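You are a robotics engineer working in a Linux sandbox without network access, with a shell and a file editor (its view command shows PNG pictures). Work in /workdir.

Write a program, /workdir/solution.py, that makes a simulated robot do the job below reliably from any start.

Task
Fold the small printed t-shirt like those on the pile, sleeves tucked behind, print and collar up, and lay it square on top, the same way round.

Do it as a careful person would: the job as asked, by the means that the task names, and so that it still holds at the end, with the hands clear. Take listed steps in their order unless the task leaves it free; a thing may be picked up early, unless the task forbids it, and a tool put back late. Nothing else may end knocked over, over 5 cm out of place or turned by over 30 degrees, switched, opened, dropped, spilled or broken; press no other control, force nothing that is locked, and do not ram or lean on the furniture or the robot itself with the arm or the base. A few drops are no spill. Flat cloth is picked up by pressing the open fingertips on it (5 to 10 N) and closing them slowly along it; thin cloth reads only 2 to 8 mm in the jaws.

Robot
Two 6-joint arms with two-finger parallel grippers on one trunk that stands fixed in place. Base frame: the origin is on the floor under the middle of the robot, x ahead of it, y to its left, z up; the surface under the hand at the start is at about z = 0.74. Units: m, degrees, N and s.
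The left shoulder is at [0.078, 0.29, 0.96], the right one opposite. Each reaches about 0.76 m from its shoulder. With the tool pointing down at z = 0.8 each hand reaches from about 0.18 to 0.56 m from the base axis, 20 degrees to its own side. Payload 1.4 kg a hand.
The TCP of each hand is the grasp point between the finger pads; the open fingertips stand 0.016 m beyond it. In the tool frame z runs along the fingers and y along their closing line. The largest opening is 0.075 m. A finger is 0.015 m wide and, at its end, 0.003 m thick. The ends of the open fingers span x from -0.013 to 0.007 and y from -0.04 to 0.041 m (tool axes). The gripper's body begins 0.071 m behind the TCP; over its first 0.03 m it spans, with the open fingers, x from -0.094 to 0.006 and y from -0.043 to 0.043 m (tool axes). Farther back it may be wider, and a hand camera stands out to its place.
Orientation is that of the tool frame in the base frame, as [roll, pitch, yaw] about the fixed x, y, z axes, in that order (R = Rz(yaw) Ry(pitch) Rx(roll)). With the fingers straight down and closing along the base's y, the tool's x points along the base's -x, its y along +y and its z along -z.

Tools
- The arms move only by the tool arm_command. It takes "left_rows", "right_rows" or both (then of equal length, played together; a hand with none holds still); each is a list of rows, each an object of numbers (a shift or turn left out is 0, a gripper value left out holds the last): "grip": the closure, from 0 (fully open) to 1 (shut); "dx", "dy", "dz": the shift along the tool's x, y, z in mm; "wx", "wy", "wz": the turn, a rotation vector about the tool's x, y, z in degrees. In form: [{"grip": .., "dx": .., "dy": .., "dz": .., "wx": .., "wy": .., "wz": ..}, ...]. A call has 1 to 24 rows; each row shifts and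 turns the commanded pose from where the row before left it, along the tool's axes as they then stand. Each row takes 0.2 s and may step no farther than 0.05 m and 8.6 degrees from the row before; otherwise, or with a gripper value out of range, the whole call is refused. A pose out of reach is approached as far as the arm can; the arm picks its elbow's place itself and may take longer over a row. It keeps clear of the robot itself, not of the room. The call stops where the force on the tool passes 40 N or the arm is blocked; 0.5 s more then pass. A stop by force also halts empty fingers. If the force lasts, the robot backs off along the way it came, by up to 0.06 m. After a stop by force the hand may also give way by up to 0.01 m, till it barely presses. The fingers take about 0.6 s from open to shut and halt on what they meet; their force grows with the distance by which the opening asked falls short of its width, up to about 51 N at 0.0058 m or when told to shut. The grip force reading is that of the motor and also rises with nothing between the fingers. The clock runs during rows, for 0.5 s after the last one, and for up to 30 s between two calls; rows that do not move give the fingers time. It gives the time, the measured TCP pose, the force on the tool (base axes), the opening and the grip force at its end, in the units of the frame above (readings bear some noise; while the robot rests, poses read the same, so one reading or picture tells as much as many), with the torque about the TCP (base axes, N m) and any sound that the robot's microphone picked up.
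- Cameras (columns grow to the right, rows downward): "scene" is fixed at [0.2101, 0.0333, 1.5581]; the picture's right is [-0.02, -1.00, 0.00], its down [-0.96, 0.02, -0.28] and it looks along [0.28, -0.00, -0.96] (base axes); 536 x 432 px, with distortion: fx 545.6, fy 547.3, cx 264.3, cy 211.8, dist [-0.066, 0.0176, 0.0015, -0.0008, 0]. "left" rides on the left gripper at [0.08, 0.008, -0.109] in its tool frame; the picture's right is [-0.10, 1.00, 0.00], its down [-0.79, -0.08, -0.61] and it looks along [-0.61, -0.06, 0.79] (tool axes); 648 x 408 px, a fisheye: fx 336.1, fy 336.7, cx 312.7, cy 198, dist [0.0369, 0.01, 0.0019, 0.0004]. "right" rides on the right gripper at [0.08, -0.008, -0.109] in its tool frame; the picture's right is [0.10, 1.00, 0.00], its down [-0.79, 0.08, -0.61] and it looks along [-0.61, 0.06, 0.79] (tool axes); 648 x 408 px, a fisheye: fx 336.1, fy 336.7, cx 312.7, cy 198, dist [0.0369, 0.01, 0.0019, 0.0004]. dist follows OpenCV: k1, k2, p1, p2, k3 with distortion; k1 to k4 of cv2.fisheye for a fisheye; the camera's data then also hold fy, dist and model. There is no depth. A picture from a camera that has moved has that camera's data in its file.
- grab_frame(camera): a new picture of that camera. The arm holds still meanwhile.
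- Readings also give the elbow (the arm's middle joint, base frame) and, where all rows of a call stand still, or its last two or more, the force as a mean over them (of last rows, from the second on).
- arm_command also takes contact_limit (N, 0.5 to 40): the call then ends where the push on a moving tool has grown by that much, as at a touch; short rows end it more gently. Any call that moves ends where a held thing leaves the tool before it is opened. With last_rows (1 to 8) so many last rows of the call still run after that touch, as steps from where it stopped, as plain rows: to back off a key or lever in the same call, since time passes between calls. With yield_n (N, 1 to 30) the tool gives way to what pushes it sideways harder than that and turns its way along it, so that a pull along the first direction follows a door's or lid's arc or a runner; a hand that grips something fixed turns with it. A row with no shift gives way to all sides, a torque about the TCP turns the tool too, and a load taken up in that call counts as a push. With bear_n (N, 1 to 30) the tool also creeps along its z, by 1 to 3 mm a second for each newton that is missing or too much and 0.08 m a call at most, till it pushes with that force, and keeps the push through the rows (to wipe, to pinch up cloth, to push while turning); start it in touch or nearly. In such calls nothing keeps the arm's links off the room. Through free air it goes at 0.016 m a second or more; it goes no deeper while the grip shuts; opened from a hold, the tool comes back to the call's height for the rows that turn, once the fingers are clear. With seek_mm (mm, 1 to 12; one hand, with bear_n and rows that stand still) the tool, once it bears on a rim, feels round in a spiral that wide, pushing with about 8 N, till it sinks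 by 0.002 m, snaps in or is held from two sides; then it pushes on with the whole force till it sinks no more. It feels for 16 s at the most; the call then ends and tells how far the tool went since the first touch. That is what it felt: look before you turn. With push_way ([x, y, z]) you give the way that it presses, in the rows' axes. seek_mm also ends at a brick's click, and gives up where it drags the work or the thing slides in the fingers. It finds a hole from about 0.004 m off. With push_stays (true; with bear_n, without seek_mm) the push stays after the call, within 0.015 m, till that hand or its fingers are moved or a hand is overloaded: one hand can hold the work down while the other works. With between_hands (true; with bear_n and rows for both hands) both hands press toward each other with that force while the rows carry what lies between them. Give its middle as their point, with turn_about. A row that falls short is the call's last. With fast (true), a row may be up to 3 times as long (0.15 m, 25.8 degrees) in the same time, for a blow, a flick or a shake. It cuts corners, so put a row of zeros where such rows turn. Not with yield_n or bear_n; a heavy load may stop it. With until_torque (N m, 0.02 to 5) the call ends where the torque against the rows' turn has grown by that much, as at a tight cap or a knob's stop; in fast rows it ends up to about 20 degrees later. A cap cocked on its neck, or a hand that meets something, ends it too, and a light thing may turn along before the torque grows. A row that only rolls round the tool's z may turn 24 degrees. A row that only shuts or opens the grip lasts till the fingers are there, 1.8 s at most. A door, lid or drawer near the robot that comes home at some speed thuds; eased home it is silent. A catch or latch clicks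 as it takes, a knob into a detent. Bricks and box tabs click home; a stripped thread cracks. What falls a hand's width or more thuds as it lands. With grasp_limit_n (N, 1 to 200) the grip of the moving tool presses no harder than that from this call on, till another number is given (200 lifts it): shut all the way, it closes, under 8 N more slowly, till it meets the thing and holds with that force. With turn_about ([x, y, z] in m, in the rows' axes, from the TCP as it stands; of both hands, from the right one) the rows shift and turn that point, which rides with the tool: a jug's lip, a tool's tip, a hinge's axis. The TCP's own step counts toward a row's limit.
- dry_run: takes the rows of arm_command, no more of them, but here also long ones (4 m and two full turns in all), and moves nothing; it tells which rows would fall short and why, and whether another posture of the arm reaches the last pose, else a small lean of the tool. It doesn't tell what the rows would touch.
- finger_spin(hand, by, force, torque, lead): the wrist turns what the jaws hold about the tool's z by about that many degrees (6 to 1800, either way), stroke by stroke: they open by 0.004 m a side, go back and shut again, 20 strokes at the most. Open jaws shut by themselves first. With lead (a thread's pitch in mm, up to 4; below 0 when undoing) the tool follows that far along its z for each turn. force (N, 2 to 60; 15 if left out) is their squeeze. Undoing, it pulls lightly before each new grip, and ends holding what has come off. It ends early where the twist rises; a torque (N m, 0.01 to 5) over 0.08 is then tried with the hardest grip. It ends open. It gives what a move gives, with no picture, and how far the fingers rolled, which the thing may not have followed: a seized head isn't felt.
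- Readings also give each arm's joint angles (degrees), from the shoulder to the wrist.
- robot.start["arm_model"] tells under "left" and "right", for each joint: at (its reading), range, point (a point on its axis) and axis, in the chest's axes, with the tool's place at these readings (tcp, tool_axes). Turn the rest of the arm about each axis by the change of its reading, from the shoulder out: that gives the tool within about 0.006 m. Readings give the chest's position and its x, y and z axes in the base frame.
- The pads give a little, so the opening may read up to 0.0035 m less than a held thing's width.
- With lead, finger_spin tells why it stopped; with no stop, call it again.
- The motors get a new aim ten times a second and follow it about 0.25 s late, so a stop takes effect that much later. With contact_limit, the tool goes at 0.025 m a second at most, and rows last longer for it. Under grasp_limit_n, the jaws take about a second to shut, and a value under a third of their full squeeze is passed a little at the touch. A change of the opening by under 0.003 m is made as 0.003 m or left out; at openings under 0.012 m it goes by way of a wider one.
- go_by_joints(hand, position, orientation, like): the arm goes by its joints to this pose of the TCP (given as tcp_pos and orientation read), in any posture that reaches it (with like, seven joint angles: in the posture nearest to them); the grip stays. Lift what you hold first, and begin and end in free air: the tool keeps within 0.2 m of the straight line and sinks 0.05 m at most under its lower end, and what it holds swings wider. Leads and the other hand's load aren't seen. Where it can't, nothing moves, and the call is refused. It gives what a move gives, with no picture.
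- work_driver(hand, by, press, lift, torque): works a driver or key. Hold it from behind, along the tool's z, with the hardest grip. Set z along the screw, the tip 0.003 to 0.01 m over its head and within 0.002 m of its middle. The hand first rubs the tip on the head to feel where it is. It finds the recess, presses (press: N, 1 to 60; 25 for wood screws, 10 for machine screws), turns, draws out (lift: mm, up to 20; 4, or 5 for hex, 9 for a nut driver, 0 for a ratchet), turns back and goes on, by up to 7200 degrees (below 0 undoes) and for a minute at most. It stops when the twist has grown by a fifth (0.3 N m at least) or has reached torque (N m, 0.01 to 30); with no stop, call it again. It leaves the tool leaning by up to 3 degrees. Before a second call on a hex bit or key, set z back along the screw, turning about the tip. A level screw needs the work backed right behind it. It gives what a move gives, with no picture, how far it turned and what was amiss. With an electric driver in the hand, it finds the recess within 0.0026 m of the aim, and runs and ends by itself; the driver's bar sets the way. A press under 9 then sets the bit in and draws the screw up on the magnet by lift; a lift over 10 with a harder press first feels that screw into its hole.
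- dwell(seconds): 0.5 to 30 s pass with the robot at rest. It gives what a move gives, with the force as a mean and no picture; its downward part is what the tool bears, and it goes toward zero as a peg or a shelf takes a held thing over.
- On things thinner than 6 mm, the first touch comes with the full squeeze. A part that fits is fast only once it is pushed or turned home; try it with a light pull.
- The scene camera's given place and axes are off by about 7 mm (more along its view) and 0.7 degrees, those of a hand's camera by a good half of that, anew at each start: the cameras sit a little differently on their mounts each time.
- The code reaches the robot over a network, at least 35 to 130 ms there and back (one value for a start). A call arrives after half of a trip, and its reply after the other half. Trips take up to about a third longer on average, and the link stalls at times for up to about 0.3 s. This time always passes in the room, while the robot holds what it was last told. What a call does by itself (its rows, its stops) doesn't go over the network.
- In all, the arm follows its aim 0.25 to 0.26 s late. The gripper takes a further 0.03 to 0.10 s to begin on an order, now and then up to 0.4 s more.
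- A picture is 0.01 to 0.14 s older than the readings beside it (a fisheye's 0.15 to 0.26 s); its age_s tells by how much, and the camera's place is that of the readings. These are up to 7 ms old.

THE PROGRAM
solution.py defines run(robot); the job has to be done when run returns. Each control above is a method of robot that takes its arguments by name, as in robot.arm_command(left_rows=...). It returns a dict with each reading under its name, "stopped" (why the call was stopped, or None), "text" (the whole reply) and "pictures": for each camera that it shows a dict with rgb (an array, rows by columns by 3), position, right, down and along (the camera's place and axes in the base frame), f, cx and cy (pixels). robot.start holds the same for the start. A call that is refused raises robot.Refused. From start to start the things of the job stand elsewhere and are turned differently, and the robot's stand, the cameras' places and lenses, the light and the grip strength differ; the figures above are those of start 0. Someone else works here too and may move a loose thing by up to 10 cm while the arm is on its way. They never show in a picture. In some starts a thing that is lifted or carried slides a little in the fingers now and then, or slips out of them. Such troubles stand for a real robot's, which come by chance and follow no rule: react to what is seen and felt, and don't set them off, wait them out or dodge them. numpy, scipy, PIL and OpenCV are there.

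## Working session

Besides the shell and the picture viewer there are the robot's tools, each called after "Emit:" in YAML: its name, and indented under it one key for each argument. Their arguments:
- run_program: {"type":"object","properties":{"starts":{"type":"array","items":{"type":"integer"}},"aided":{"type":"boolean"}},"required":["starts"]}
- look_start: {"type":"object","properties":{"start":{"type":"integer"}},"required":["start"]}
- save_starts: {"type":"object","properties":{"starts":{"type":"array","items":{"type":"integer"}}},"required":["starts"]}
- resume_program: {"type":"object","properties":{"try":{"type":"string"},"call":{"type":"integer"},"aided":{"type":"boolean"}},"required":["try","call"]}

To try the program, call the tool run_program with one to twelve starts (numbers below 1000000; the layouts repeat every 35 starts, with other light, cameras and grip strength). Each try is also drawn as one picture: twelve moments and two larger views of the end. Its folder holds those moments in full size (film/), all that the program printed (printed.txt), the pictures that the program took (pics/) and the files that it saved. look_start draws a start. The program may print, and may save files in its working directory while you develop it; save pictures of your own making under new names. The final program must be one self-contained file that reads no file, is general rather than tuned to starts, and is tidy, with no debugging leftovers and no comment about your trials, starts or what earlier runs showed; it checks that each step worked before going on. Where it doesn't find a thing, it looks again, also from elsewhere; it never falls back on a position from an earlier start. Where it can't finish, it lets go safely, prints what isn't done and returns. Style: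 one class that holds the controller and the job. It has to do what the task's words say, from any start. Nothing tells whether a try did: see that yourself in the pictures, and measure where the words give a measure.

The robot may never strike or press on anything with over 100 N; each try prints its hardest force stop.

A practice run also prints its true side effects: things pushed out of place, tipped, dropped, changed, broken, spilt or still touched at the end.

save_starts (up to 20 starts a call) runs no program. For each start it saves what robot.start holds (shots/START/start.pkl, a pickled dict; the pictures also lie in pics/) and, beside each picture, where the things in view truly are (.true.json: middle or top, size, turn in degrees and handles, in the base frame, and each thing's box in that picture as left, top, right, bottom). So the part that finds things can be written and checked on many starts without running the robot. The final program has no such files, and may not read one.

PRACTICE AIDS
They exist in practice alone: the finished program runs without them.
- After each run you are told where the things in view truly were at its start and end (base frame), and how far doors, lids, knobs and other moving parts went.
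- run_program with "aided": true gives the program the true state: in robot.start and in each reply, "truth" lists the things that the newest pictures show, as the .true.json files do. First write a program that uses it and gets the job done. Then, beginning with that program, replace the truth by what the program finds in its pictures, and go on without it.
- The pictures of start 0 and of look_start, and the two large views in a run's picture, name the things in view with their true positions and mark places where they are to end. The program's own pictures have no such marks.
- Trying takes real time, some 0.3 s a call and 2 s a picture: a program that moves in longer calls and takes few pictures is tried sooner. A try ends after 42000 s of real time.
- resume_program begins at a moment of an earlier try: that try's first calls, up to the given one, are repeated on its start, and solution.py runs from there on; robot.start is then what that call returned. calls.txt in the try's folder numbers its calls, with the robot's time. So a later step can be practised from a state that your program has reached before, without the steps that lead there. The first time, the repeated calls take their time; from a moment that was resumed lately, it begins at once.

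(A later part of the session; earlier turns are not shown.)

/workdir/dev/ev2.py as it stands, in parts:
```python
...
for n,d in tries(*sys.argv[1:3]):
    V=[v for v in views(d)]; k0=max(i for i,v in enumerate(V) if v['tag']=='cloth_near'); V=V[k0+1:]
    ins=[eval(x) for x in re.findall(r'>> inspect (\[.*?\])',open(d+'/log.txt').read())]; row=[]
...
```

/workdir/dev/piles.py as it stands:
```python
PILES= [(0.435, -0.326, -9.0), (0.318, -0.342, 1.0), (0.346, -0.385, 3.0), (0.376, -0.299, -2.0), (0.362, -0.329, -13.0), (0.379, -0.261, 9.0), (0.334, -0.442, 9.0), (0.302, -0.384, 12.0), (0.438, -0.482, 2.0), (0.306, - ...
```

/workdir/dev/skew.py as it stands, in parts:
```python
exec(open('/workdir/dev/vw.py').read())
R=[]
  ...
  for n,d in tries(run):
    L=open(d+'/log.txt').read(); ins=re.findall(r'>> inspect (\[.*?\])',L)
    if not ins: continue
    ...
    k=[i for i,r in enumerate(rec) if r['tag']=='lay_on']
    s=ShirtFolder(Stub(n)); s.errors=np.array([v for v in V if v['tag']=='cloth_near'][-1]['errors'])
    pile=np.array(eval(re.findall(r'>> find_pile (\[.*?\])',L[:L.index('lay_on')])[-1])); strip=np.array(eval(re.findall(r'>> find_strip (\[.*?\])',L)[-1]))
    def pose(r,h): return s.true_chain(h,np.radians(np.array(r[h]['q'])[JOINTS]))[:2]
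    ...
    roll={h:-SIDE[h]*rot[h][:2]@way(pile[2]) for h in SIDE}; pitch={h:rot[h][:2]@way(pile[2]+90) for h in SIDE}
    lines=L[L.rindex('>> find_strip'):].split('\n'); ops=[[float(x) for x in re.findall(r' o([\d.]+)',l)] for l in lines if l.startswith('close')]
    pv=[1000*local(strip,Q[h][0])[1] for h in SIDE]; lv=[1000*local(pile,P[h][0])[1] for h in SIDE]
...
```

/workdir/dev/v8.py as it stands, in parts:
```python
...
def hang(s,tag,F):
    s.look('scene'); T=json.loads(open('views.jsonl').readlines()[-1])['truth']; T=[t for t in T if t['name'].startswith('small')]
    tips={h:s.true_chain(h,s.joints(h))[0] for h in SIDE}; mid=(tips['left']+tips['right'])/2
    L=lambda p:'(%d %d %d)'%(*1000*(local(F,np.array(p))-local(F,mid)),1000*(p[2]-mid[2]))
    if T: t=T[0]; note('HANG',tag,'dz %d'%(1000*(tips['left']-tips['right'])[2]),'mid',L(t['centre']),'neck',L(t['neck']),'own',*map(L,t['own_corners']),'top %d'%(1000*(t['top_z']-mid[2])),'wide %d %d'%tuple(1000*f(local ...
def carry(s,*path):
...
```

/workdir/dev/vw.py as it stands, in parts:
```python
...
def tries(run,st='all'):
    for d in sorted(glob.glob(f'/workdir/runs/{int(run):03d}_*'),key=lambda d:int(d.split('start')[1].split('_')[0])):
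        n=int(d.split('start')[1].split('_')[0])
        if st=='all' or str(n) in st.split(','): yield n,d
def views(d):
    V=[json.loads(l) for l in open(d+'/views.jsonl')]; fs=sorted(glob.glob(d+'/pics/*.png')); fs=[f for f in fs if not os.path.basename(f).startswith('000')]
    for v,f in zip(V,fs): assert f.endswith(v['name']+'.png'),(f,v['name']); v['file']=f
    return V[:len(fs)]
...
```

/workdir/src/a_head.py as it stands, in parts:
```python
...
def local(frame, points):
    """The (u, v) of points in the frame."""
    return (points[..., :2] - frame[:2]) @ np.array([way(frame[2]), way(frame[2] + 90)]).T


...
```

Emit:
run_program:
  starts: [571,580,585,583,570,574,568,593,592,579,531,590]
  aided: true

```text
start 571: the program ran to its end; ended at 320 s after 166 calls; force stops 0; side effects: none; picture: runs/038_start571/film.png
truly, at the start (base frame, m): small printed t-shirt middle [0.451, -0.037, 0.742], its own corners (two of the hem, then the upper outer ends) [[0.232, 0.145, 0.742], [0.209, -0.187, 0.742], [0.548, -0.297, 0.743], [0.583, 0.206, 0.743]], the middle of its top edge [0.653, -0.052, 0.742], 100% lying open; folded printed t-shirt middle [0.34, -0.43, 0.792], turned -92.0 degrees; folded printed t-shirt middle [0.343, -0.438, 0.771], turned -91.0 degrees; folded printed t-shirt middle [0.349, -0.434, 0.75], turned -94.0 degrees
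truly, at the end (base frame, m): small printed t-shirt middle [0.334, -0.437, 0.814], its own corners (two of the hem, then the upper outer ends) [[0.431, -0.368, 0.807], [0.404, -0.49, 0.807], [0.413, -0.447, 0.803], [0.393, -0.458, 0.809]], the middle of its top edge [0.45, -0.441, 0.804], 30% lying open; folded printed t-shirt middle [0.344, -0.43, 0.792], turned -93.0 degrees; folded printed t-shirt middle [0.347, -0.437, 0.771], turned -91.0 degrees; folded printed t-shirt middle [0.35, -0.438, 0.75], turned -92.0 degrees; banded t-shirt roll middle [0.422, -0.648, 0.76], turned -89.0 degrees
truly, parts that move: brown carton left bottom flap turns from 90 (shut) to 0 (open) degrees: 0 at the start, 0 to 0 on the way, 0 at the end; brown carton front bottom flap turns from 90 (shut) to 0 (open) degrees: 0 at the start, 0 to 0 on the way, 0 at the end; brown carton left wall turns from 90 (shut) to 0 (open) degrees: 2 at the start, 2 to 2 on the way, 2 at the end; brown carton left top flap turns from 90 (shut) to 0 (open) degrees: 0 at the start, 0 to 0 on the way, 0 at the end; brown carton front top flap turns from 90 (shut) to 0 (open) degrees: 0 at the start, 0 to 0 on the way, 0 at the end
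The shirt lies folded on the pile.

start 580: the program ran to its end; ended at 343 s after 174 calls; force stops 0; side effects: none; picture: runs/038_start580/film.png
truly, at the start (base frame, m): small printed t-shirt middle [0.506, -0.032, 0.742], its own corners (two of the hem, then the upper outer ends) [[0.286, 0.149, 0.742], [0.264, -0.183, 0.742], [0.604, -0.292, 0.743], [0.637, 0.212, 0.743]], the middle of its top edge [0.709, -0.046, 0.742], 100% lying open; folded printed t-shirt middle [0.437, -0.429, 0.792], turned -94.0 degrees; folded printed t-shirt middle [0.44, -0.438, 0.771], turned -93.0 degrees; folded printed t-shirt middle [0.446, -0.434, 0.75], turned -95.0 degrees
truly, at the end (base frame, m): small printed t-shirt middle [0.437, -0.424, 0.815], its own corners (two of the hem, then the upper outer ends) [[0.528, -0.406, 0.809], [0.526, -0.464, 0.81], [0.513, -0.426, 0.808], [0.442, -0.4, 0.832]], the middle of its top edge [0.549, -0.435, 0.803], 29% lying open; folded printed t-shirt middle [0.436, -0.426, 0.792], turned -96.0 degrees; folded printed t-shirt middle [0.439, -0.43, 0.771], turned -96.0 degrees; folded printed t-shirt middle [0.442, -0.428, 0.75], turned -95.0 degrees; banded t-shirt roll middle [0.472, -0.648, 0.76], turned -89.0 degrees
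truly, parts that move: brown carton left bottom flap turns from 90 (shut) to 0 (open) degrees: 0 at the start, 0 to 0 on the way, 0 at the end; brown carton left wall turns from 90 (shut) to 0 (open) degrees: 2 at the start, 2 to 2 on the way, 2 at the end; brown carton front bottom flap turns from 90 (shut) to 0 (open) degrees: 0 at the start, 0 to 0 on the way, 0 at the end; brown carton left top flap turns from 90 (shut) to 0 (open) degrees: 0 at the start, 0 to 0 on the way, 0 at the end; brown carton front top flap turns from 90 (shut) to 0 (open) degrees: 0 at the start, 0 to 0 on the way, 0 at the end
The shirt lies folded on the pile.

start 585: the program ran to its end; ended at 343 s after 182 calls; force stops 0; side effects: none; picture: runs/038_start585/film.png
truly, at the start (base frame, m): small printed t-shirt middle [0.533, -0.033, 0.742], its own corners (two of the hem, then the upper outer ends) [[0.304, 0.136, 0.742], [0.3, -0.197, 0.742], [0.644, -0.287, 0.743], [0.651, 0.218, 0.743]], the middle of its top edge [0.736, -0.036, 0.742], 100% lying open; folded printed t-shirt middle [0.362, -0.406, 0.792], turned -92.0 degrees; folded printed t-shirt middle [0.366, -0.414, 0.771], turned -91.0 degrees; folded printed t-shirt middle [0.371, -0.41, 0.75], turned -94.0 degrees
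truly, at the end (base frame, m): small printed t-shirt middle [0.348, -0.413, 0.817], its own corners (two of the hem, then the upper outer ends) [[0.436, -0.383, 0.812], [0.428, -0.471, 0.806], [0.402, -0.429, 0.812], [0.369, -0.408, 0.816]], the middle of its top edge [0.445, -0.407, 0.804], 25% lying open; folded printed t-shirt middle [0.367, -0.404, 0.792], turned -94.0 degrees; folded printed t-shirt middle [0.37, -0.411, 0.771], turned -92.0 degrees; folded printed t-shirt middle [0.373, -0.412, 0.75], turned -93.0 degrees; banded t-shirt roll middle [0.472, -0.648, 0.76], turned -89.0 degrees
truly, parts that move: brown carton left bottom flap turns from 90 (shut) to 0 (open) degrees: 0 at the start, 0 to 0 on the way, 0 at the end; brown carton front bottom flap turns from 90 (shut) to 0 (open) degrees: 0 at the start, 0 to 0 on the way, 0 at the end; brown carton left wall turns from 90 (shut) to 0 (open) degrees: 2 at the start, 2 to 2 on the way, 2 at the end; brown carton left top flap turns from 90 (shut) to 0 (open) degrees: 0 at the start, 0 to 0 on the way, 0 at the end
The shirt lies folded on the pile.

start 583: the program ran to its end; ended at 344 s after 175 calls; force stops 0; side effects: none; picture: runs/038_start583/film.png
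truly, at the start (base frame, m): small printed t-shirt middle [0.451, -0.035, 0.742], its own corners (two of the hem, then the upper outer ends) [[0.23, 0.145, 0.742], [0.21, -0.187, 0.742], [0.55, -0.294, 0.743], [0.581, 0.209, 0.743]], the middle of its top edge [0.654, -0.048, 0.742], 100% lying open; folded printed t-shirt middle [0.327, -0.398, 0.792], turned -98.0 degrees; folded printed t-shirt middle [0.33, -0.41, 0.771], turned -97.0 degrees; folded printed t-shirt middle [0.336, -0.407, 0.75], turned -99.0 degrees
truly, at the end (base frame, m): small printed t-shirt middle [0.317, -0.408, 0.816], its own corners (two of the hem, then the upper outer ends) [[0.421, -0.379, 0.805], [0.385, -0.498, 0.805], [0.4, -0.423, 0.804], [0.344, -0.44, 0.809]], the middle of its top edge [0.419, -0.4, 0.804], 27% lying open; folded printed t-shirt middle [0.332, -0.395, 0.792], turned -99.0 degrees; folded printed t-shirt middle [0.334, -0.406, 0.771], turned -97.0 degrees; folded printed t-shirt middle [0.338, -0.409, 0.75], turned -98.0 degrees; banded t-shirt roll middle [0.422, -0.648, 0.76], turned -89.0 degrees
truly, parts that move: brown carton left bottom flap turns from 90 (shut) to 0 (open) degrees: 0 at the start, 0 to 0 on the way, 0 at the end; brown carton front bottom flap turns from 90 (shut) to 0 (open) degrees: 0 at the start, 0 to 0 on the way, 0 at the end; brown carton left wall turns from 90 (shut) to 0 (open) degrees: 2 at the start, 2 to 2 on the way, 2 at the end; brown carton left top flap turns from 90 (shut) to 0 (open) degrees: 0 at the start, 0 to 0 on the way, 0 at the end
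The shirt lies folded on the pile.

start 570: the program ran to its end; ended at 340 s after 174 calls; force stops 0; side effects: none; picture: runs/038_start570/film.png
truly, at the start (base frame, m): small printed t-shirt middle [0.488, -0.069, 0.742], its own corners (two of the hem, then the upper outer ends) [[0.28, 0.127, 0.742], [0.237, -0.204, 0.742], [0.569, -0.334, 0.743], [0.634, 0.166, 0.743]], the middle of its top edge [0.689, -0.095, 0.742], 100% lying open; folded printed t-shirt middle [0.35, -0.481, 0.792], turned -94.0 degrees; folded printed t-shirt middle [0.354, -0.49, 0.771], turned -93.0 degrees; folded printed t-shirt middle [0.359, -0.487, 0.75], turned -96.0 degrees
truly, at the end (base frame, m): small printed t-shirt middle [0.341, -0.493, 0.815], its own corners (two of the hem, then the upper outer ends) [[0.446, -0.474, 0.81], [0.416, -0.557, 0.808], [0.415, -0.504, 0.81], [0.378, -0.5, 0.821]], the middle of its top edge [0.457, -0.5, 0.804], 28% lying open; folded printed t-shirt middle [0.352, -0.483, 0.792], turned -95.0 degrees; folded printed t-shirt middle [0.356, -0.488, 0.771], turned -95.0 degrees; folded printed t-shirt middle [0.358, -0.487, 0.75], turned -95.0 degrees; banded t-shirt roll middle [0.472, -0.698, 0.76], turned -89.0 degrees
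truly, parts that move: brown carton left bottom flap turns from 90 (shut) to 0 (open) degrees: 0 at the start, 0 to 0 on the way, 0 at the end; brown carton front bottom flap turns from 90 (shut) to 0 (open) degrees: 0 at the start, 0 to 0 on the way, 0 at the end; brown carton left wall turns from 90 (shut) to 0 (open) degrees: 2 at the start, 2 to 2 on the way, 2 at the end; brown carton left top flap turns from 90 (shut) to 0 (open) degrees: 0 at the start, 0 to 0 on the way, 0 at the end
The shirt lies folded on the pile.

start 574: the program ran to its end; ended at 331 s after 174 calls; force stops 0; side effects: none; picture: runs/038_start574/film.png
truly, at the start (base frame, m): small printed t-shirt middle [0.53, -0.073, 0.742], its own corners (two of the hem, then the upper outer ends) [[0.309, 0.107, 0.742], [0.289, -0.226, 0.742], [0.63, -0.332, 0.743], [0.659, 0.172, 0.743]], the middle of its top edge [0.733, -0.085, 0.742], 100% lying open; folded printed t-shirt middle [0.423, -0.48, 0.792], turned -86.0 degrees; folded printed t-shirt middle [0.43, -0.483, 0.771], turned -85.0 degrees; folded printed t-shirt middle [0.435, -0.478, 0.75], turned -87.0 degrees
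truly, at the end (base frame, m): small printed t-shirt middle [0.418, -0.483, 0.816], its own corners (two of the hem, then the upper outer ends) [[0.51, -0.426, 0.807], [0.507, -0.511, 0.811], [0.479, -0.456, 0.812], [0.459, -0.467, 0.822]], the middle of its top edge [0.531, -0.472, 0.804], 28% lying open; folded printed t-shirt middle [0.425, -0.481, 0.792], turned -85.0 degrees; folded printed t-shirt middle [0.432, -0.478, 0.771], turned -86.0 degrees; folded printed t-shirt middle [0.436, -0.477, 0.75], turned -86.0 degrees; banded t-shirt roll middle [0.472, -0.698, 0.76], turned -89.0 degrees
truly, parts that move: brown carton left bottom flap turns from 90 (shut) to 0 (open) degrees: 0 at the start, 0 to 0 on the way, 0 at the end; brown carton left wall turns from 90 (shut) to 0 (open) degrees: 2 at the start, 2 to 2 on the way, 2 at the end; brown carton front bottom flap turns from 90 (shut) to 0 (open) degrees: 0 at the start, 0 to 0 on the way, 0 at the end; brown carton left top flap turns from 90 (shut) to 0 (open) degrees: 0 at the start, 0 to 0 on the way, 0 at the end; brown carton front top flap turns from 90 (shut) to 0 (open) degrees: 0 at the start, 0 to 0 on the way, 0 at the end
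The shirt lies folded on the pile.

start 568: the program ran to its end; ended at 325 s after 167 calls; force stops 0; side effects: none; picture: runs/038_start568/film.png
truly, at the start (base frame, m): small printed t-shirt middle [0.445, -0.07, 0.742], its own corners (two of the hem, then the upper outer ends) [[0.204, 0.082, 0.742], [0.225, -0.25, 0.742], [0.575, -0.314, 0.743], [0.544, 0.189, 0.743]], the middle of its top edge [0.648, -0.057, 0.742], 100% lying open; folded printed t-shirt middle [0.438, -0.482, 0.792], turned -88.0 degrees; folded printed t-shirt middle [0.445, -0.487, 0.771], turned -87.0 degrees; folded printed t-shirt middle [0.448, -0.483, 0.75], turned -90.0 degrees
truly, at the end (base frame, m): small printed t-shirt middle [0.447, -0.478, 0.816], its own corners (two of the hem, then the upper outer ends) [[0.531, -0.433, 0.807], [0.526, -0.493, 0.812], [0.503, -0.455, 0.817], [0.517, -0.48, 0.815]], the middle of its top edge [0.563, -0.479, 0.8], 28% lying open; folded printed t-shirt middle [0.445, -0.484, 0.792], turned -89.0 degrees; folded printed t-shirt middle [0.452, -0.484, 0.771], turned -89.0 degrees; folded printed t-shirt middle [0.455, -0.483, 0.75], turned -89.0 degrees; banded t-shirt roll middle [0.422, -0.698, 0.76], turned -89.0 degrees
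truly, parts that move: brown carton left bottom flap turns from 90 (shut) to 0 (open) degrees: 0 at the start, 0 to 0 on the way, 0 at the end; brown carton left wall turns from 90 (shut) to 0 (open) degrees: 2 at the start, 2 to 2 on the way, 2 at the end; brown carton front bottom flap turns from 90 (shut) to 0 (open) degrees: 0 at the start, 0 to 0 on the way, 0 at the end; brown carton left top flap turns from 90 (shut) to 0 (open) degrees: 0 at the start, 0 to 0 on the way, 0 at the end; brown carton front top flap turns from 90 (shut) to 0 (open) degrees: 0 at the start, 0 to 0 on the way, 0 at the end
The shirt lies folded on the pile.

start 593: the program ran to its end; ended at 331 s after 167 calls; force stops 0; side effects: none; picture: runs/038_start593/film.png
truly, at the start (base frame, m): small printed t-shirt middle [0.428, -0.054, 0.742], its own corners (two of the hem, then the upper outer ends) [[0.191, 0.105, 0.742], [0.202, -0.228, 0.742], [0.551, -0.302, 0.742], [0.534, 0.202, 0.743]], the middle of its top edge [0.631, -0.047, 0.742], 100% lying open; folded printed t-shirt middle [0.319, -0.464, 0.792], turned -94.0 degrees; folded printed t-shirt middle [0.322, -0.474, 0.771], turned -93.0 degrees; folded printed t-shirt middle [0.328, -0.47, 0.75], turned -96.0 degrees
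truly, at the end (base frame, m): small printed t-shirt middle [0.31, -0.47, 0.816], its own corners (two of the hem, then the upper outer ends) [[0.401, -0.444, 0.807], [0.379, -0.501, 0.812], [0.388, -0.451, 0.817], [0.363, -0.453, 0.82]], the middle of its top edge [0.425, -0.477, 0.804], 28% lying open; folded printed t-shirt middle [0.324, -0.467, 0.792], turned -96.0 degrees; folded printed t-shirt middle [0.327, -0.473, 0.771], turned -95.0 degrees; folded printed t-shirt middle [0.331, -0.473, 0.75], turned -96.0 degrees; banded t-shirt roll middle [0.422, -0.698, 0.76], turned -89.0 degrees
truly, parts that move: brown carton left bottom flap turns from 90 (shut) to 0 (open) degrees: 0 at the start, 0 to 0 on the way, 0 at the end; brown carton front bottom flap turns from 90 (shut) to 0 (open) degrees: 0 at the start, 0 to 0 on the way, 0 at the end; brown carton left wall turns from 90 (shut) to 0 (open) degrees: 2 at the start, 2 to 2 on the way, 2 at the end; brown carton left top flap turns from 90 (shut) to 0 (open) degrees: 0 at the start, 0 to 0 on the way, 0 at the end
The shirt lies folded on the pile.

start 592: the program ran to its end; ended at 255 s after 140 calls; force stops 0; side effects: none; picture: runs/038_start592/film.png
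truly, at the start (base frame, m): small printed t-shirt middle [0.476, 0.024, 0.742], its own corners (two of the hem, then the upper outer ends) [[0.251, 0.199, 0.742], [0.239, -0.134, 0.742], [0.582, -0.232, 0.743], [0.6, 0.272, 0.743]], the middle of its top edge [0.679, 0.017, 0.742], 100% lying open; folded printed t-shirt middle [0.306, -0.345, 0.792], turned -87.0 degrees; folded printed t-shirt middle [0.312, -0.348, 0.771], turned -85.0 degrees; folded printed t-shirt middle [0.318, -0.344, 0.75], turned -88.0 degrees
truly, at the end (base frame, m): small printed t-shirt middle [0.294, -0.341, 0.816], its own corners (two of the hem, then the upper outer ends) [[0.367, -0.275, 0.804], [0.397, -0.398, 0.809], [0.28, -0.323, 0.811], [0.363, -0.325, 0.808]], the middle of its top edge [0.407, -0.336, 0.804], 27% lying open; folded printed t-shirt middle [0.306, -0.345, 0.792], turned -87.0 degrees; folded printed t-shirt middle [0.312, -0.348, 0.771], turned -85.0 degrees; folded printed t-shirt middle [0.318, -0.344, 0.75], turned -88.0 degrees; banded t-shirt roll middle [0.422, -0.598, 0.76], turned -89.0 degrees
truly, parts that move: brown carton left bottom flap turns from 90 (shut) to 0 (open) degrees: 0 at the start, 0 to 0 on the way, 0 at the end; brown carton left wall turns from 90 (shut) to 0 (open) degrees: 2 at the start, 2 to 2 on the way, 2 at the end; brown carton front bottom flap turns from 90 (shut) to 0 (open) degrees: 0 at the start, 0 to 0 on the way, 0 at the end
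The shirt lies folded on the pile.

start 579: the program ran to its end; ended at 337 s after 172 calls; force stops 0; side effects: none; picture: runs/038_start579/film.png
truly, at the start (base frame, m): small printed t-shirt middle [0.522, -0.001, 0.742], its own corners (two of the hem, then the upper outer ends) [[0.3, 0.178, 0.742], [0.282, -0.155, 0.742], [0.623, -0.26, 0.743], [0.651, 0.244, 0.743]], the middle of its top edge [0.725, -0.013, 0.742], 100% lying open; folded printed t-shirt middle [0.371, -0.412, 0.792], turned -107.0 degrees; folded printed t-shirt middle [0.371, -0.423, 0.771], turned -106.0 degrees; folded printed t-shirt middle [0.378, -0.417, 0.75], turned -108.0 degrees
truly, at the end (base frame, m): small printed t-shirt middle [0.364, -0.409, 0.817], its own corners (two of the hem, then the upper outer ends) [[0.429, -0.436, 0.806], [0.442, -0.468, 0.809], [0.399, -0.383, 0.816], [0.446, -0.436, 0.817]], the middle of its top edge [0.462, -0.459, 0.804], 27% lying open; folded printed t-shirt middle [0.372, -0.414, 0.792], turned -108.0 degrees; folded printed t-shirt middle [0.374, -0.417, 0.771], turned -108.0 degrees; folded printed t-shirt middle [0.377, -0.418, 0.75], turned -108.0 degrees; banded t-shirt roll middle [0.472, -0.648, 0.76], turned -89.0 degrees
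truly, parts that move: brown carton left bottom flap turns from 90 (shut) to 0 (open) degrees: 0 at the start, 0 to 0 on the way, 0 at the end; brown carton front bottom flap turns from 90 (shut) to 0 (open) degrees: 0 at the start, 0 to 0 on the way, 0 at the end; brown carton left wall turns from 90 (shut) to 0 (open) degrees: 2 at the start, 2 to 2 on the way, 2 at the end
The shirt lies folded on the pile.

start 531: the program ran to its end; ended at 320 s after 171 calls; force stops 0; side effects: none; picture: runs/038_start531/film.png
truly, at the start (base frame, m): small printed t-shirt middle [0.481, 0.003, 0.742], its own corners (two of the hem, then the upper outer ends) [[0.251, 0.171, 0.742], [0.248, -0.162, 0.742], [0.594, -0.25, 0.743], [0.598, 0.254, 0.743]], the middle of its top edge [0.684, 0.002, 0.742], 100% lying open; folded printed t-shirt middle [0.334, -0.442, 0.792], turned -81.0 degrees; folded printed t-shirt middle [0.34, -0.443, 0.771], turned -80.0 degrees; folded printed t-shirt middle [0.345, -0.436, 0.75], turned -83.0 degrees
truly, at the end (base frame, m): small printed t-shirt middle [0.318, -0.441, 0.815], its own corners (two of the hem, then the upper outer ends) [[0.38, -0.385, 0.811], [0.402, -0.501, 0.804], [0.359, -0.441, 0.813], [0.37, -0.411, 0.809]], the middle of its top edge [0.432, -0.427, 0.804], 28% lying open; folded printed t-shirt middle [0.334, -0.438, 0.792], turned -81.0 degrees; folded printed t-shirt middle [0.341, -0.437, 0.771], turned -80.0 degrees; folded printed t-shirt middle [0.346, -0.437, 0.75], turned -81.0 degrees; banded t-shirt roll middle [0.422, -0.648, 0.76], turned -89.0 degrees
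truly, parts that move: brown carton left bottom flap turns from 90 (shut) to 0 (open) degrees: 0 at the start, 0 to 0 on the way, 0 at the end; brown carton front bottom flap turns from 90 (shut) to 0 (open) degrees: 0 at the start, 0 to 0 on the way, 0 at the end; brown carton left wall turns from 90 (shut) to 0 (open) degrees: 2 at the start, 2 to 2 on the way, 2 at the end; brown carton left top flap turns from 90 (shut) to 0 (open) degrees: 0 at the start, 0 to 0 on the way, 0 at the end; brown carton front top flap turns from 90 (shut) to 0 (open) degrees: 0 at the start, 0 to 0 on the way, 0 at the end
The shirt lies folded on the pile.

start 590: the program ran to its end; ended at 248 s after 138 calls; force stops 0; side effects: none; picture: runs/038_start590/film.png
truly, at the start (base frame, m): small printed t-shirt middle [0.438, 0.022, 0.742], its own corners (two of the hem, then the upper outer ends) [[0.231, 0.218, 0.742], [0.186, -0.112, 0.742], [0.518, -0.243, 0.743], [0.586, 0.257, 0.743]], the middle of its top edge [0.639, -0.005, 0.742], 100% lying open; folded printed t-shirt middle [0.374, -0.389, 0.792], turned -79.0 degrees; folded printed t-shirt middle [0.38, -0.39, 0.771], turned -78.0 degrees; folded printed t-shirt middle [0.384, -0.382, 0.75], turned -81.0 degrees
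truly, at the end (base frame, m): small printed t-shirt middle [0.364, -0.39, 0.815], its own corners (two of the hem, then the upper outer ends) [[0.431, -0.368, 0.81], [0.463, -0.448, 0.804], [0.363, -0.393, 0.819], [0.416, -0.382, 0.814]], the middle of its top edge [0.476, -0.373, 0.804], 29% lying open; folded printed t-shirt middle [0.373, -0.389, 0.792], turned -79.0 degrees; folded printed t-shirt middle [0.38, -0.39, 0.771], turned -78.0 degrees; folded printed t-shirt middle [0.384, -0.382, 0.75], turned -81.0 degrees; banded t-shirt roll middle [0.422, -0.598, 0.76], turned -89.0 degrees
truly, parts that move: brown carton left bottom flap turns from 90 (shut) to 0 (open) degrees: 0 at the start, 0 to 0 on the way, 0 at the end; brown carton left wall turns from 90 (shut) to 0 (open) degrees: 2 at the start, 2 to 2 on the way, 2 at the end; brown carton front bottom flap turns from 90 (shut) to 0 (open) degrees: 0 at the start, 0 to 0 on the way, 0 at the end; brown carton left top flap turns from 90 (shut) to 0 (open) degrees: 0 at the start, 0 to 0 on the way, 0 at the end; brown carton front top flap turns from 90 (shut) to 0 (open) degrees: 0 at the start, 0 to 0 on the way, 0 at the end
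The shirt lies folded on the pile.
```

```bash
cd /workdir; for d in runs/038_*; do echo ${d: -3} $(grep -c '^close' $d/log.txt); grep HANG $d/log.txt | cut -c6-; done; sed -i "s/V=V\[k0+1:\]/V=[v for v in V[k0+1:] if v['tag']=='views_of']/" dev/ev2.py; python3 dev/ev2.py 38 all > /tmp/ev.txt; awk '{k=$1; if(k!=p){if(l)print l; print} l=$0; p=k} END{print l}' /tmp/ev.txt | cut -c1-170
```

```text
531 5
a dz 11 mid (0 -4 -97) neck (21 3 -202) own (-29 20 -206) (0 -66 -206) (-23 -10 -153) (-17 10 -155) top 10 wide 61 -79
b dz 11 mid (-2 -5 -97) neck (14 2 -202) own (-37 18 -205) (-2 -69 -206) (-26 -10 -152) (-21 9 -154) top 10 wide 59 -87
c dz 11 mid (0 -4 -97) neck (19 3 -202) own (-34 20 -205) (-1 -68 -206) (-23 -9 -153) (-19 10 -155) top 10 wide 61 -80
droop dz 6 mid (0 -6 -97) neck (24 -1 -202) own (-33 15 -207) (0 -71 -204) (-20 -15 -153) (-16 5 -156) top 9 wide 59 -85
568 4
a dz 2 mid (5 -3 -97) neck (59 -14 -198) own (-23 16 -216) (8 -5 -194) (23 1 -153) (0 -3 -157) top 13 wide 69 -87
b dz 2 mid (3 2 -92) neck (51 10 -196) own (-29 26 -206) (9 0 -193) (15 8 -150) (-9 0 -150) top 14 wide 75 -78
c dz 2 mid (4 2 -92) neck (54 11 -195) own (-27 26 -206) (11 1 -193) (17 9 -150) (-8 0 -150) top 14 wide 75 -75
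droop dz 6 mid (3 1 -96) neck (55 7 -199) own (-27 24 -211) (12 0 -196) (17 7 -153) (-7 0 -154) top 11 wide 69 -78
570 4
a dz 5 mid (7 -8 -91) neck (49 44 -184) own (19 0 -205) (17 -31 -194) (46 21 -154) (-8 -22 -124) top 17 wide 42 -90
b dz 5 mid (6 -8 -92) neck (45 44 -185) own (16 -3 -205) (18 -31 -194) (42 21 -155) (-8 -22 -124) top 17 wide 42 -90
c dz 5 mid (5 -9 -92) neck (42 44 -186) own (12 -4 -206) (15 -31 -195) (39 20 -156) (-10 -22 -124) top 16 wide 42 -90
droop dz 1 mid (3 -10 -91) neck (41 41 -187) own (9 -7 -206) (13 -35 -193) (36 18 -156) (-11 -25 -123) top 16 wide 42 -91
571 4
a dz 5 mid (0 -3 -93) neck (8 0 -192) own (-17 37 -214) (7 -22 -192) (17 2 -160) (4 -6 -130) top 14 wide 61 -81
b dz 5 mid (1 -2 -93) neck (9 1 -192) own (-14 38 -215) (10 -22 -192) (17 3 -160) (5 -6 -130) top 14 wide 60 -81
c dz 5 mid (1 -3 -93) neck (9 1 -192) own (-13 38 -215) (10 -22 -192) (17 3 -160) (5 -6 -130) top 14 wide 60 -81
droop dz 5 mid (1 -2 -93) neck (10 1 -193) own (-13 38 -215) (10 -22 -193) (18 3 -161) (5 -6 -130) top 14 wide 59 -81
574 4
a dz 1 mid (3 -3 -87) neck (36 22 -182) own (-11 10 -208) (21 -13 -190) (21 6 -147) (-4 -8 -127) top 17 wide 55 -82
b dz 1 mid (3 -2 -87) neck (36 24 -182) own (-9 11 -207) (20 -11 -190) (22 7 -147) (-3 -7 -127) top 17 wide 55 -70
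c dz 1 mid (3 -3 -87) neck (36 24 -182) own (-10 12 -207) (19 -11 -190) (21 7 -147) (-4 -7 -126) top 17 wide 56 -83
droop dz -8 mid (5 -9 -88) neck (50 9 -183) own (-18 -2 -212) (30 -19 -186) (30 0 -148) (1 -12 -126) top 18 wide 67 -79
579 4
a dz 3 mid (1 0 -92) neck (57 2 -188) own (-32 -3 -191) (12 -17 -203) (-14 1 -128) (31 -18 -161) top 18 wide 78 -77
b dz 3 mid (1 0 -92) neck (58 3 -188) own (-30 -2 -191) (13 -16 -203) (-14 2 -128) (31 -16 -161) top 18 wide 78 -77
c dz 3 mid (2 0 -92) neck (60 4 -188) own (-29 -2 -191) (15 -17 -203) (-13 2 -128) (32 -16 -161) top 18 wide 78 -77
droop dz -9 mid (2 -4 -92) neck (72 -21 -181) own (-31 -15 -196) (21 -22 -197) (-13 -5 -128) (33 -23 -167) top 23 wide 78 -77
580 4
a dz 8 mid (0 -7 -92) neck (7 -11 -187) own (-23 24 -209) (5 -14 -206) (-10 0 -170) (-9 2 -102) top 12 wide 56 -101
b dz 8 mid (2 -7 -91) neck (11 -11 -186) own (-18 24 -209) (9 -13 -205) (-6 1 -171) (-7 3 -102) top 12 wide 57 -100
c dz 8 mid (2 -7 -91) neck (13 -11 -186) own (-17 23 -209) (11 -14 -205) (-5 1 -170) (-6 2 -102) top 12 wide 57 -100
droop dz -2 mid (4 -11 -91) neck (22 -20 -187) own (-21 10 -213) (20 -22 -200) (3 -5 -168) (-2 -4 -103) top 11 wide 74 -111
583 6
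a dz 1 mid (2 7 -86) neck (39 30 -151) own (-29 18 -230) (30 -23 -197) (-8 21 -152) (-5 -2 -115) top 13 wide 67 -75
b dz 1 mid (2 6 -86) neck (38 30 -151) own (-27 15 -229) (27 -23 -198) (-9 21 -152) (-6 -3 -115) top 14 wide 66 -75
c dz 1 mid (1 6 -86) neck (38 29 -151) own (-27 14 -229) (27 -24 -198) (-9 21 -152) (-7 -4 -115) top 14 wide 66 -75
droop dz 0 mid (2 4 -85) neck (38 25 -152) own (-26 8 -229) (30 -27 -195) (-8 16 -152) (-4 -5 -114) top 13 wide 65 -74
585 6
a dz 12 mid (5 -4 -83) neck (39 27 -159) own (-1 7 -215) (19 -25 -204) (-21 -7 -166) (-20 -6 -103) top 23 wide 72 -87
b dz 12 mid (3 -6 -83) neck (40 25 -160) own (-6 5 -215) (14 -28 -204) (-25 -9 -166) (-22 -7 -103) top 23 wide 72 -87
c dz 12 mid (3 -7 -84) neck (38 25 -160) own (-8 4 -216) (13 -28 -205) (-26 -10 -166) (-23 -8 -103) top 22 wide 72 -87
droop dz 9 mid (3 -6 -85) neck (39 23 -162) own (-7 3 -217) (13 -29 -205) (-25 -11 -166) (-23 -9 -103) top 21 wide 73 -86
590 4
a dz 5 mid (2 -7 -94) neck (44 3 -193) own (-38 -18 -190) (-1 -54 -214) (1 0 -108) (-4 -9 -160) top 13 wide 60 -76
b dz 5 mid (8 -5 -95) neck (55 10 -191) own (-27 -14 -193) (14 -57 -215) (7 0 -109) (5 -6 -160) top 12 wide 61 -77
c dz 5 mid (6 -5 -95) neck (52 8 -192) own (-31 -15 -192) (9 -56 -215) (6 0 -109) (1 -7 -160) top 12 wide 61 -78
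droop dz 4 mid (7 -7 -93) neck (55 3 -190) own (-28 -20 -191) (11 -59 -213) (7 -1 -108) (4 -11 -160) top 14 wide 61 -76
592 4
a dz 15 mid (1 0 -92) neck (32 6 -193) own (-27 35 -202) (1 -56 -217) (-15 12 -96) (-2 -2 -154) top 15 wide 81 -84
b dz 15 mid (1 0 -92) neck (32 6 -193) own (-26 36 -202) (2 -56 -217) (-15 12 -96) (-2 -1 -154) top 15 wide 82 -84
c dz 15 mid (2 0 -92) neck (33 6 -193) own (-25 36 -203) (3 -57 -217) (-14 12 -97) (-1 -1 -155) top 15 wide 81 -84
droop dz 3 mid (4 -6 -92) neck (42 -11 -192) own (-22 25 -207) (6 -64 -212) (-12 5 -99) (5 -12 -156) top 15 wide 72 -88
593 4
a dz 6 mid (0 -4 -93) neck (53 16 -197) own (-32 8 -205) (18 -7 -179) (23 11 -160) (9 7 -125) top 18 wide 67 -76
b dz 6 mid (1 -3 -93) neck (55 15 -196) own (-27 7 -205) (19 -9 -179) (24 10 -160) (10 6 -125) top 18 wide 67 -76
c dz 6 mid (1 -4 -93) neck (55 15 -196) own (-26 6 -205) (20 -9 -178) (24 10 -159) (10 6 -125) top 18 wide 67 -77
droop dz 3 mid (2 -5 -93) neck (57 12 -196) own (-24 3 -206) (21 -11 -178) (25 8 -160) (11 4 -125) top 18 wide 67 -87
531 0 off  -12 top 42 mid [-19, -2] neck [91, -13] 2 corners [[-117, -71], [-112, 80], [78, -98], [90, 87]] hem [[47, 43], [56, -71]] [13, 4]
531 5 off   11 top 32 mid [-16, 0] neck [99, -4] 2 corners [[-126, -70], [-112, 81], [71, -107], [94, 96]] hem [[54, 45], [57, -73]] [9, 2]
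568 0 off   -5 top 50 mid [-2, 3] neck [108, -6] 11 corners [[-99, -85], [-93, 78], [93, 94], [101, -92]] hem [[82, 33], [79, -7]] [15, 15]
568 5 off    4 top 39 mid [2, 6] neck [118, 3] -2 corners [[-95, -84], [-95, 83], [97, 99], [109, -91]] hem [[87, 49], [81, -10]] [5, 10]
570 0 off   29 top 51 mid [-11, 1] neck [101, 31] 19 corners [[-107, 81], [-97, -91], [81, 76], [85, -93]] hem [[83, 18], [72, -32]] [10, 13]
570 5 off   -1 top 35 mid [-10, -11] neck [106, -8] 2 corners [[-108, -93], [-103, 76], [87, -112], [99, 66]] hem [[93, 17], [70, -68]] [8, 6]
571 0 off   14 top 41 mid [-10, -2] neck [100, 15] 2 corners [[-108, -80], [-97, 84], [84, -102], [99, 89]] hem [[76, 59], [63, -39]] [17, 16]
571 5 off    0 top 32 mid [-10, -8] neck [106, -5] 2 corners [[-117, -78], [-97, 84], [82, -106], [92, 89]] hem [[84, 66], [63, -57]] [5, 5]
574 0 off    7 top 48 mid [-11, 0] neck [95, 8] 6 corners [[-109, -82], [-96, 80], [84, 93], [85, -97]] hem [[82, 34], [74, -24]] [5, 14]
574 5 off    4 top 39 mid [-7, -1] neck [106, 0] 2 corners [[-108, -85], [-99, 81], [89, -106], [94, 87]] hem [[89, 47], [79, -37]] [5, 9]
579 0 off    6 top 49 mid [-10, 6] neck [99, -3] 12 corners [[-102, 83], [-100, -80], [90, 101], [91, -74]] hem [[60, -5], [83, -22]] [3, 8]
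579 5 off   -5 top 38 mid [-9, 2] neck [100, -15] 2 corners [[-107, -81], [-99, 85], [86, 101], [87, -93]] hem [[61, -3], [83, -30]] [4, 7]
580 0 off   -3 top 47 mid [-2, 0] neck [105, -5] 2 corners [[-94, -78], [-89, 82], [92, -108], [98, 84]] hem [[84, 24], [89, -22]] [8, 14]
580 5 off    7 top 36 mid [1, 2] neck [113, 3] 1 corners [[-95, -78], [-92, 90], [93, -114], [99, 92]] hem [[89, 30], [93, -28]] [7, 8]
583 0 off   25 top 55 mid [-16, -4] neck [76, 14] 24 corners [[-105, -87], [-103, 77], [82, 65], [88, -86]] hem [[82, 31], [74, -56]] [7, 8]
583 5 off   15 top 37 mid [-13, -15] neck [87, 9] 2 corners [[-111, -86], [-107, 71], [79, -120], [99, 53]] hem [[85, 30], [68, -93]] [3, 3]
585 0 off   30 top 57 mid [-18, -2] neck [79, 24] 17 corners [[-106, -79], [-99, 84], [46, 76], [99, -61]] hem [[61, 29], [69, -31]] [14, 13]
585 5 off    9 top 43 mid [-18, -10] neck [78, 2] 2 corners [[-111, -85], [-104, 82], [72, 59], [90, -100]] hem [[67, 26], [66, -63]] [10, 4]
590 0 off  -19 top 46 mid [-14, -5] neck [91, -20] 6 corners [[-122, -71], [-98, 80], [77, -103], [95, 81]] hem [[54, -1], [74, -75]] [14, 2]
590 3 off    3 top 34 mid [-9, 1] neck [104, -4] 2 corners [[-115, -82], [-100, 86], [78, -100], [99, 104]] hem [[61, 10], [77, -75]] [8, 2]
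592 0 off    0 top 44 mid [-15, 4] neck [96, 3] 10 corners [[-110, 78], [-100, -83], [90, 95], [91, -72]] hem [[62, 62], [83, -52]] [2, 6]
592 3 off    0 top 36 mid [-12, 5] neck [101, 4] 2 corners [[-110, 77], [-99, -88], [93, 100], [96, -76]] hem [[65, 67], [88, -58]] [2, 7]
593 0 off   11 top 45 mid [-14, 1] neck [99, 12] 11 corners [[-113, -75], [-111, 75], [83, 95], [91, -85]] hem [[75, 31], [56, -17]] [7, 23]
593 5 off    1 top 36 mid [-14, -4] neck [101, 1] 2 corners [[-120, -77], [-111, 75], [89, -100], [93, 87]] hem [[74, 31], [58, -28]] [5, 10]
```

View /workdir/dev/sheet.png

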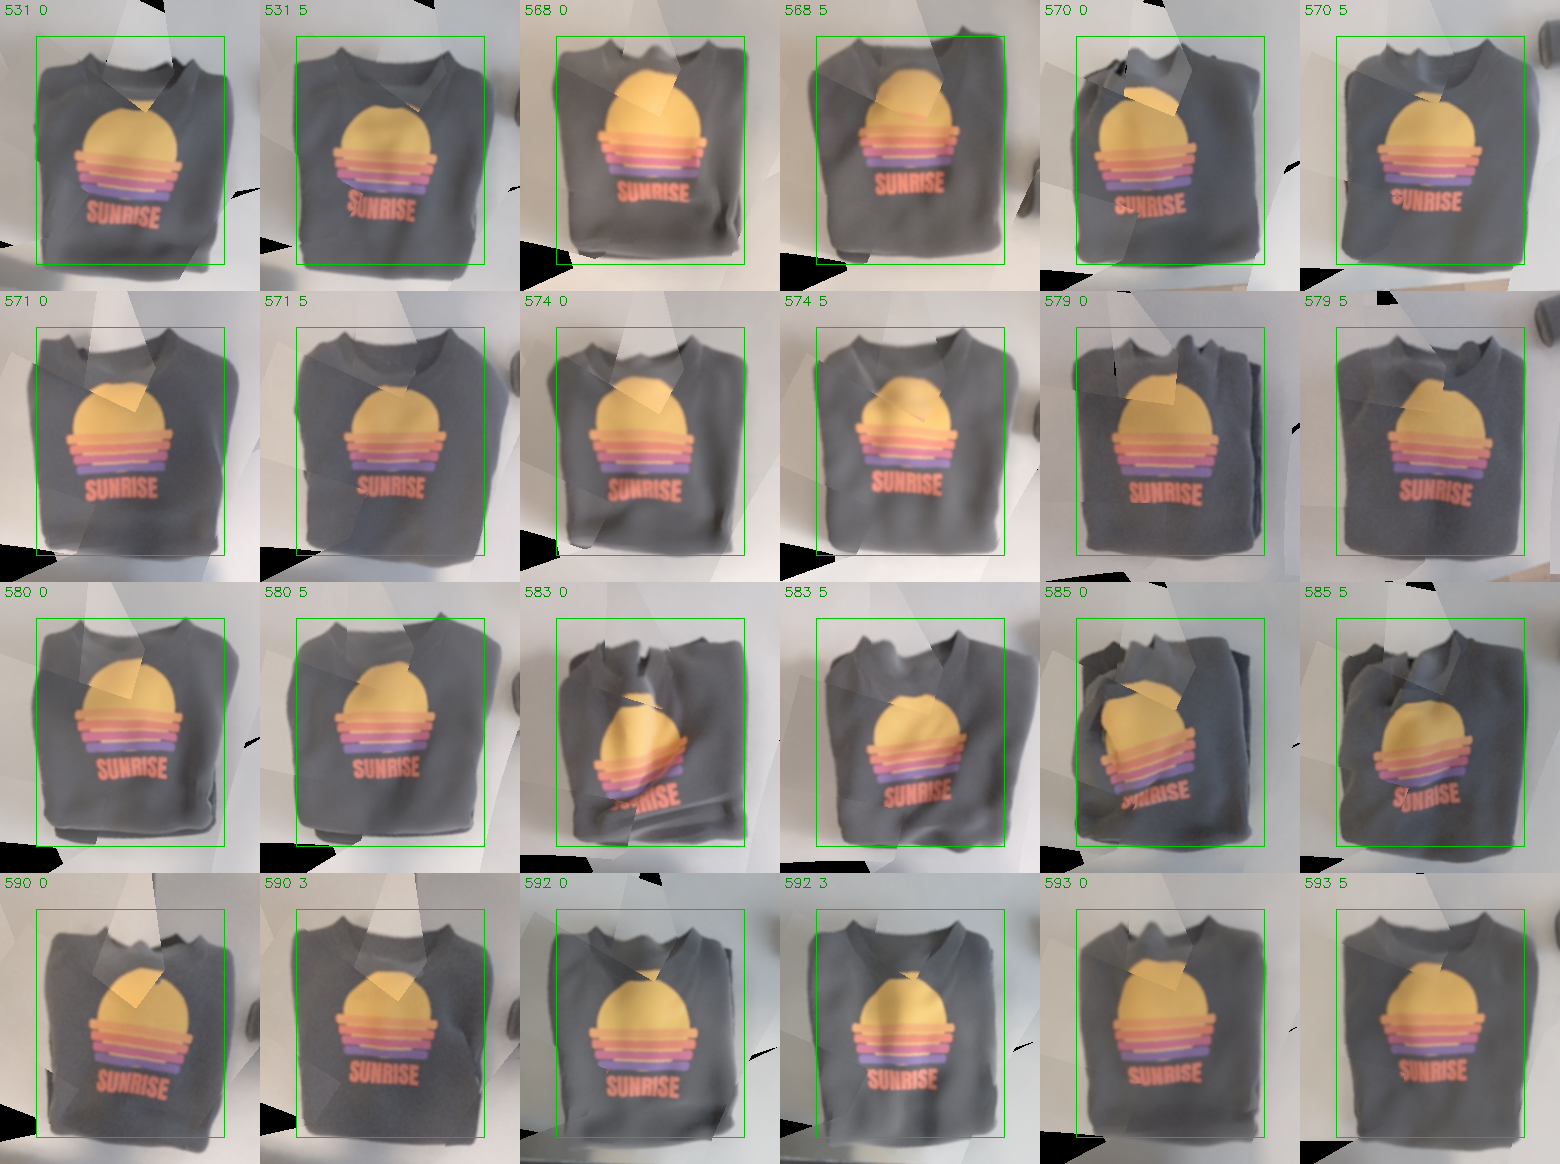

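```bash
cd /workdir && cat > dev/pin.py <<'EOF'
exec(open('/workdir/dev/vw.py').read())
R=[]
for run in sys.argv[1:]:
  for n,d in tries(run):
    if not os.path.exists(d+'/log.txt'): continue
    L=open(d+'/log.txt').read(); ins=re.findall(r'>> inspect (\[.*?\])',L); m=re.findall(r'>> find_strip (\[.*?\])(.*)',L)
    if not ins or not m or 'lay_on' not in L: continue
    strip=eval(m[-1][0]); K=L[L.rindex('>> find_strip'):]; ops=[re.findall(r' o([\d.]+)',l) for l in K.split('\n') if l.startswith('close')]
    V=views(d); k0=max(i for i,v in enumerate(V) if v['tag']=='cloth_near'); T=[t for v in V[k0+1:k0+4] for t in v.get('truth',[])]
    t=[x for x in T if x['name'].startswith('small')]; P=[x for x in T if x['name'].startswith('folded') and x['centre'][2]>0.785]; o=''
    if t and P:
        t=t[-1]; F=np.r_[P[-1]['centre'][:2],P[-1]['yaw']+90]; l=lambda p:'(%d %d %d)'%(*1000*local(F,np.array(p)),1000*(p[2]-0.802))
        o='top %d neck %s hem %s %s'%(1000*(t['top_z']-0.802),l(t['neck']),*map(l,t['own_corners'][:2]))
    R.append((strip[2]>0,float(ops[0][0]),f"{run} {n:3d} L{n%35:2d} {'FL' if strip[2]>0 else 'fr'} {' '.join('/'.join(x) for x in ops):26s} {m[-1][1].strip():48s} {o}"))
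for r in sorted(R): print(r[2].replace('.0,',',').replace('.0]',']'))
EOF
python3 dev/pin.py 21 22 28 29 32 37 38 | grep -v ' fr [45]\.[0-9]/[456]\.[0-9]   '
```

```text
22  57 L22 fr 5.4/3.7 5.3/5.3            [178, 175, 172, 171, 165, 162]       top 43 neck (81 -37 11) hem (55 -7 16) (59 -44 20)
21  19 L19 fr 6.0/5.6                    [170, 171, 177, 176, 175, 175]       top 39 neck (97 7 12) hem (63 -3 13) (64 -55 5)
38 585 L25 FL 3.2/5.9 3.2/5.9 5.9/5.9    [185, 186, 185, 180, 171, 173]       top 290 neck (153 32 107) hem (105 11 51) (128 -21 62)
37 571 L11 FL 3.4/5.4 4.8/5.4            [171, 172, 176, 177, 177, 178]       top 42 neck (89 36 3) hem (42 103 -17) (48 -27 10)
37 585 L25 FL 3.8/5.7 3.8/5.7 4.6/5.5    [180, 179, 179, 181, 180, 178]       top 49 neck (78 24 21) hem (89 12 5) (67 -28 18)
38 583 L23 FL 3.8/5.7 3.4/5.7 5.7/5.7    [176, 171, 172, 171, 165, 164]       top 278 neck (159 27 112) hem (94 11 34) (150 -25 65)
21   8 L 8 FL 4.6/5.7                    [173, 175, 178, 180, 179, 172]       top 33 neck (98 -25 2) hem (66 39 10) (60 0 3)
28  23 L23 FL 4.6/5.9                    [175, 171, 170, 171, 165, 168]       top 41 neck (107 13 7) hem (75 37 7) (59 -13 14)
37 570 L10 FL 4.7/3.9 4.7/5.1            [186, 188, 185, 179, 172, 173]       top 42 neck (93 4 2) hem (75 46 22) (66 -12 20)
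38 571 L11 FL 4.8/4.4                    [173, 171, 171, 172, 167, 165]       top 282 neck (125 4 74) hem (102 40 51) (127 -19 74)
29  25 L25 FL 4.9/5.2                    [179, 179, 181, 178, 171, 171]       top 44 neck (100 13 9) hem (78 28 8) (77 -21 14)
37 583 L23 FL 4.9/4.9                    [186, 178, 176, 173, 170, 168]       top 46 neck (101 21 9) hem (50 42 13) (49 7 25)
38 574 L14 FL 5.0/5.6                    [181, 174, 172, 169, 162, 164]       top 280 neck (153 33 80) hem (106 19 55) (137 -3 72)
22  43 L 8 FL 5.1/5.5                    [183, 180, 176, 170, 168, 164]       top 35 neck (101 -19 2) hem (75 30 4) (50 -49 15)
29  20 L20 FL 5.1/6.1                    [189, 182, 178, 176, 169, 162]       top 47 neck (102 26 6) hem (73 42 14) (73 -32 10)
37 580 L20 FL 5.1/5.5                    [169, 164, 168, 171, 169, 167]       top 50 neck (96 30 2) hem (75 68 4) (59 -13 10)
38 568 L 8 FL 5.1/5.6                    [178, 172, 168, 166, 161, 158]       top 276 neck (170 16 66) hem (88 28 55) (128 4 68)
38 570 L10 FL 5.1/5.9                    [180, 177, 178, 178, 175, 170]       top 284 neck (155 51 80) hem (127 2 60) (129 -23 71)
38 580 L20 FL 5.1/5.5                    [174, 169, 166, 167, 163, 162]       top 272 neck (132 -3 72) hem (100 30 49) (130 -6 53)
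38 593 L33 FL 5.2/5.8                    [164, 161, 162, 165, 164, 164]       top 280 neck (171 18 65) hem (89 9 56) (136 -6 83)
28   8 L 8 FL 5.3/5.7                    [171, 171, 168, 166, 167, 168]       top 39 neck (105 18 2) hem (60 51 7) (73 -20 10)
28  43 L 8 FL 5.5/5.5                    [178, 176, 173, 170, 165, 163]       top 49 neck (100 15 8) hem (67 51 8) (58 -44 6)
37 574 L14 FL 5.5/5.6                    [171, 165, 166, 166, 168, 169]       top 41 neck (104 5 2) hem (76 48 10) (83 -35 10)
```

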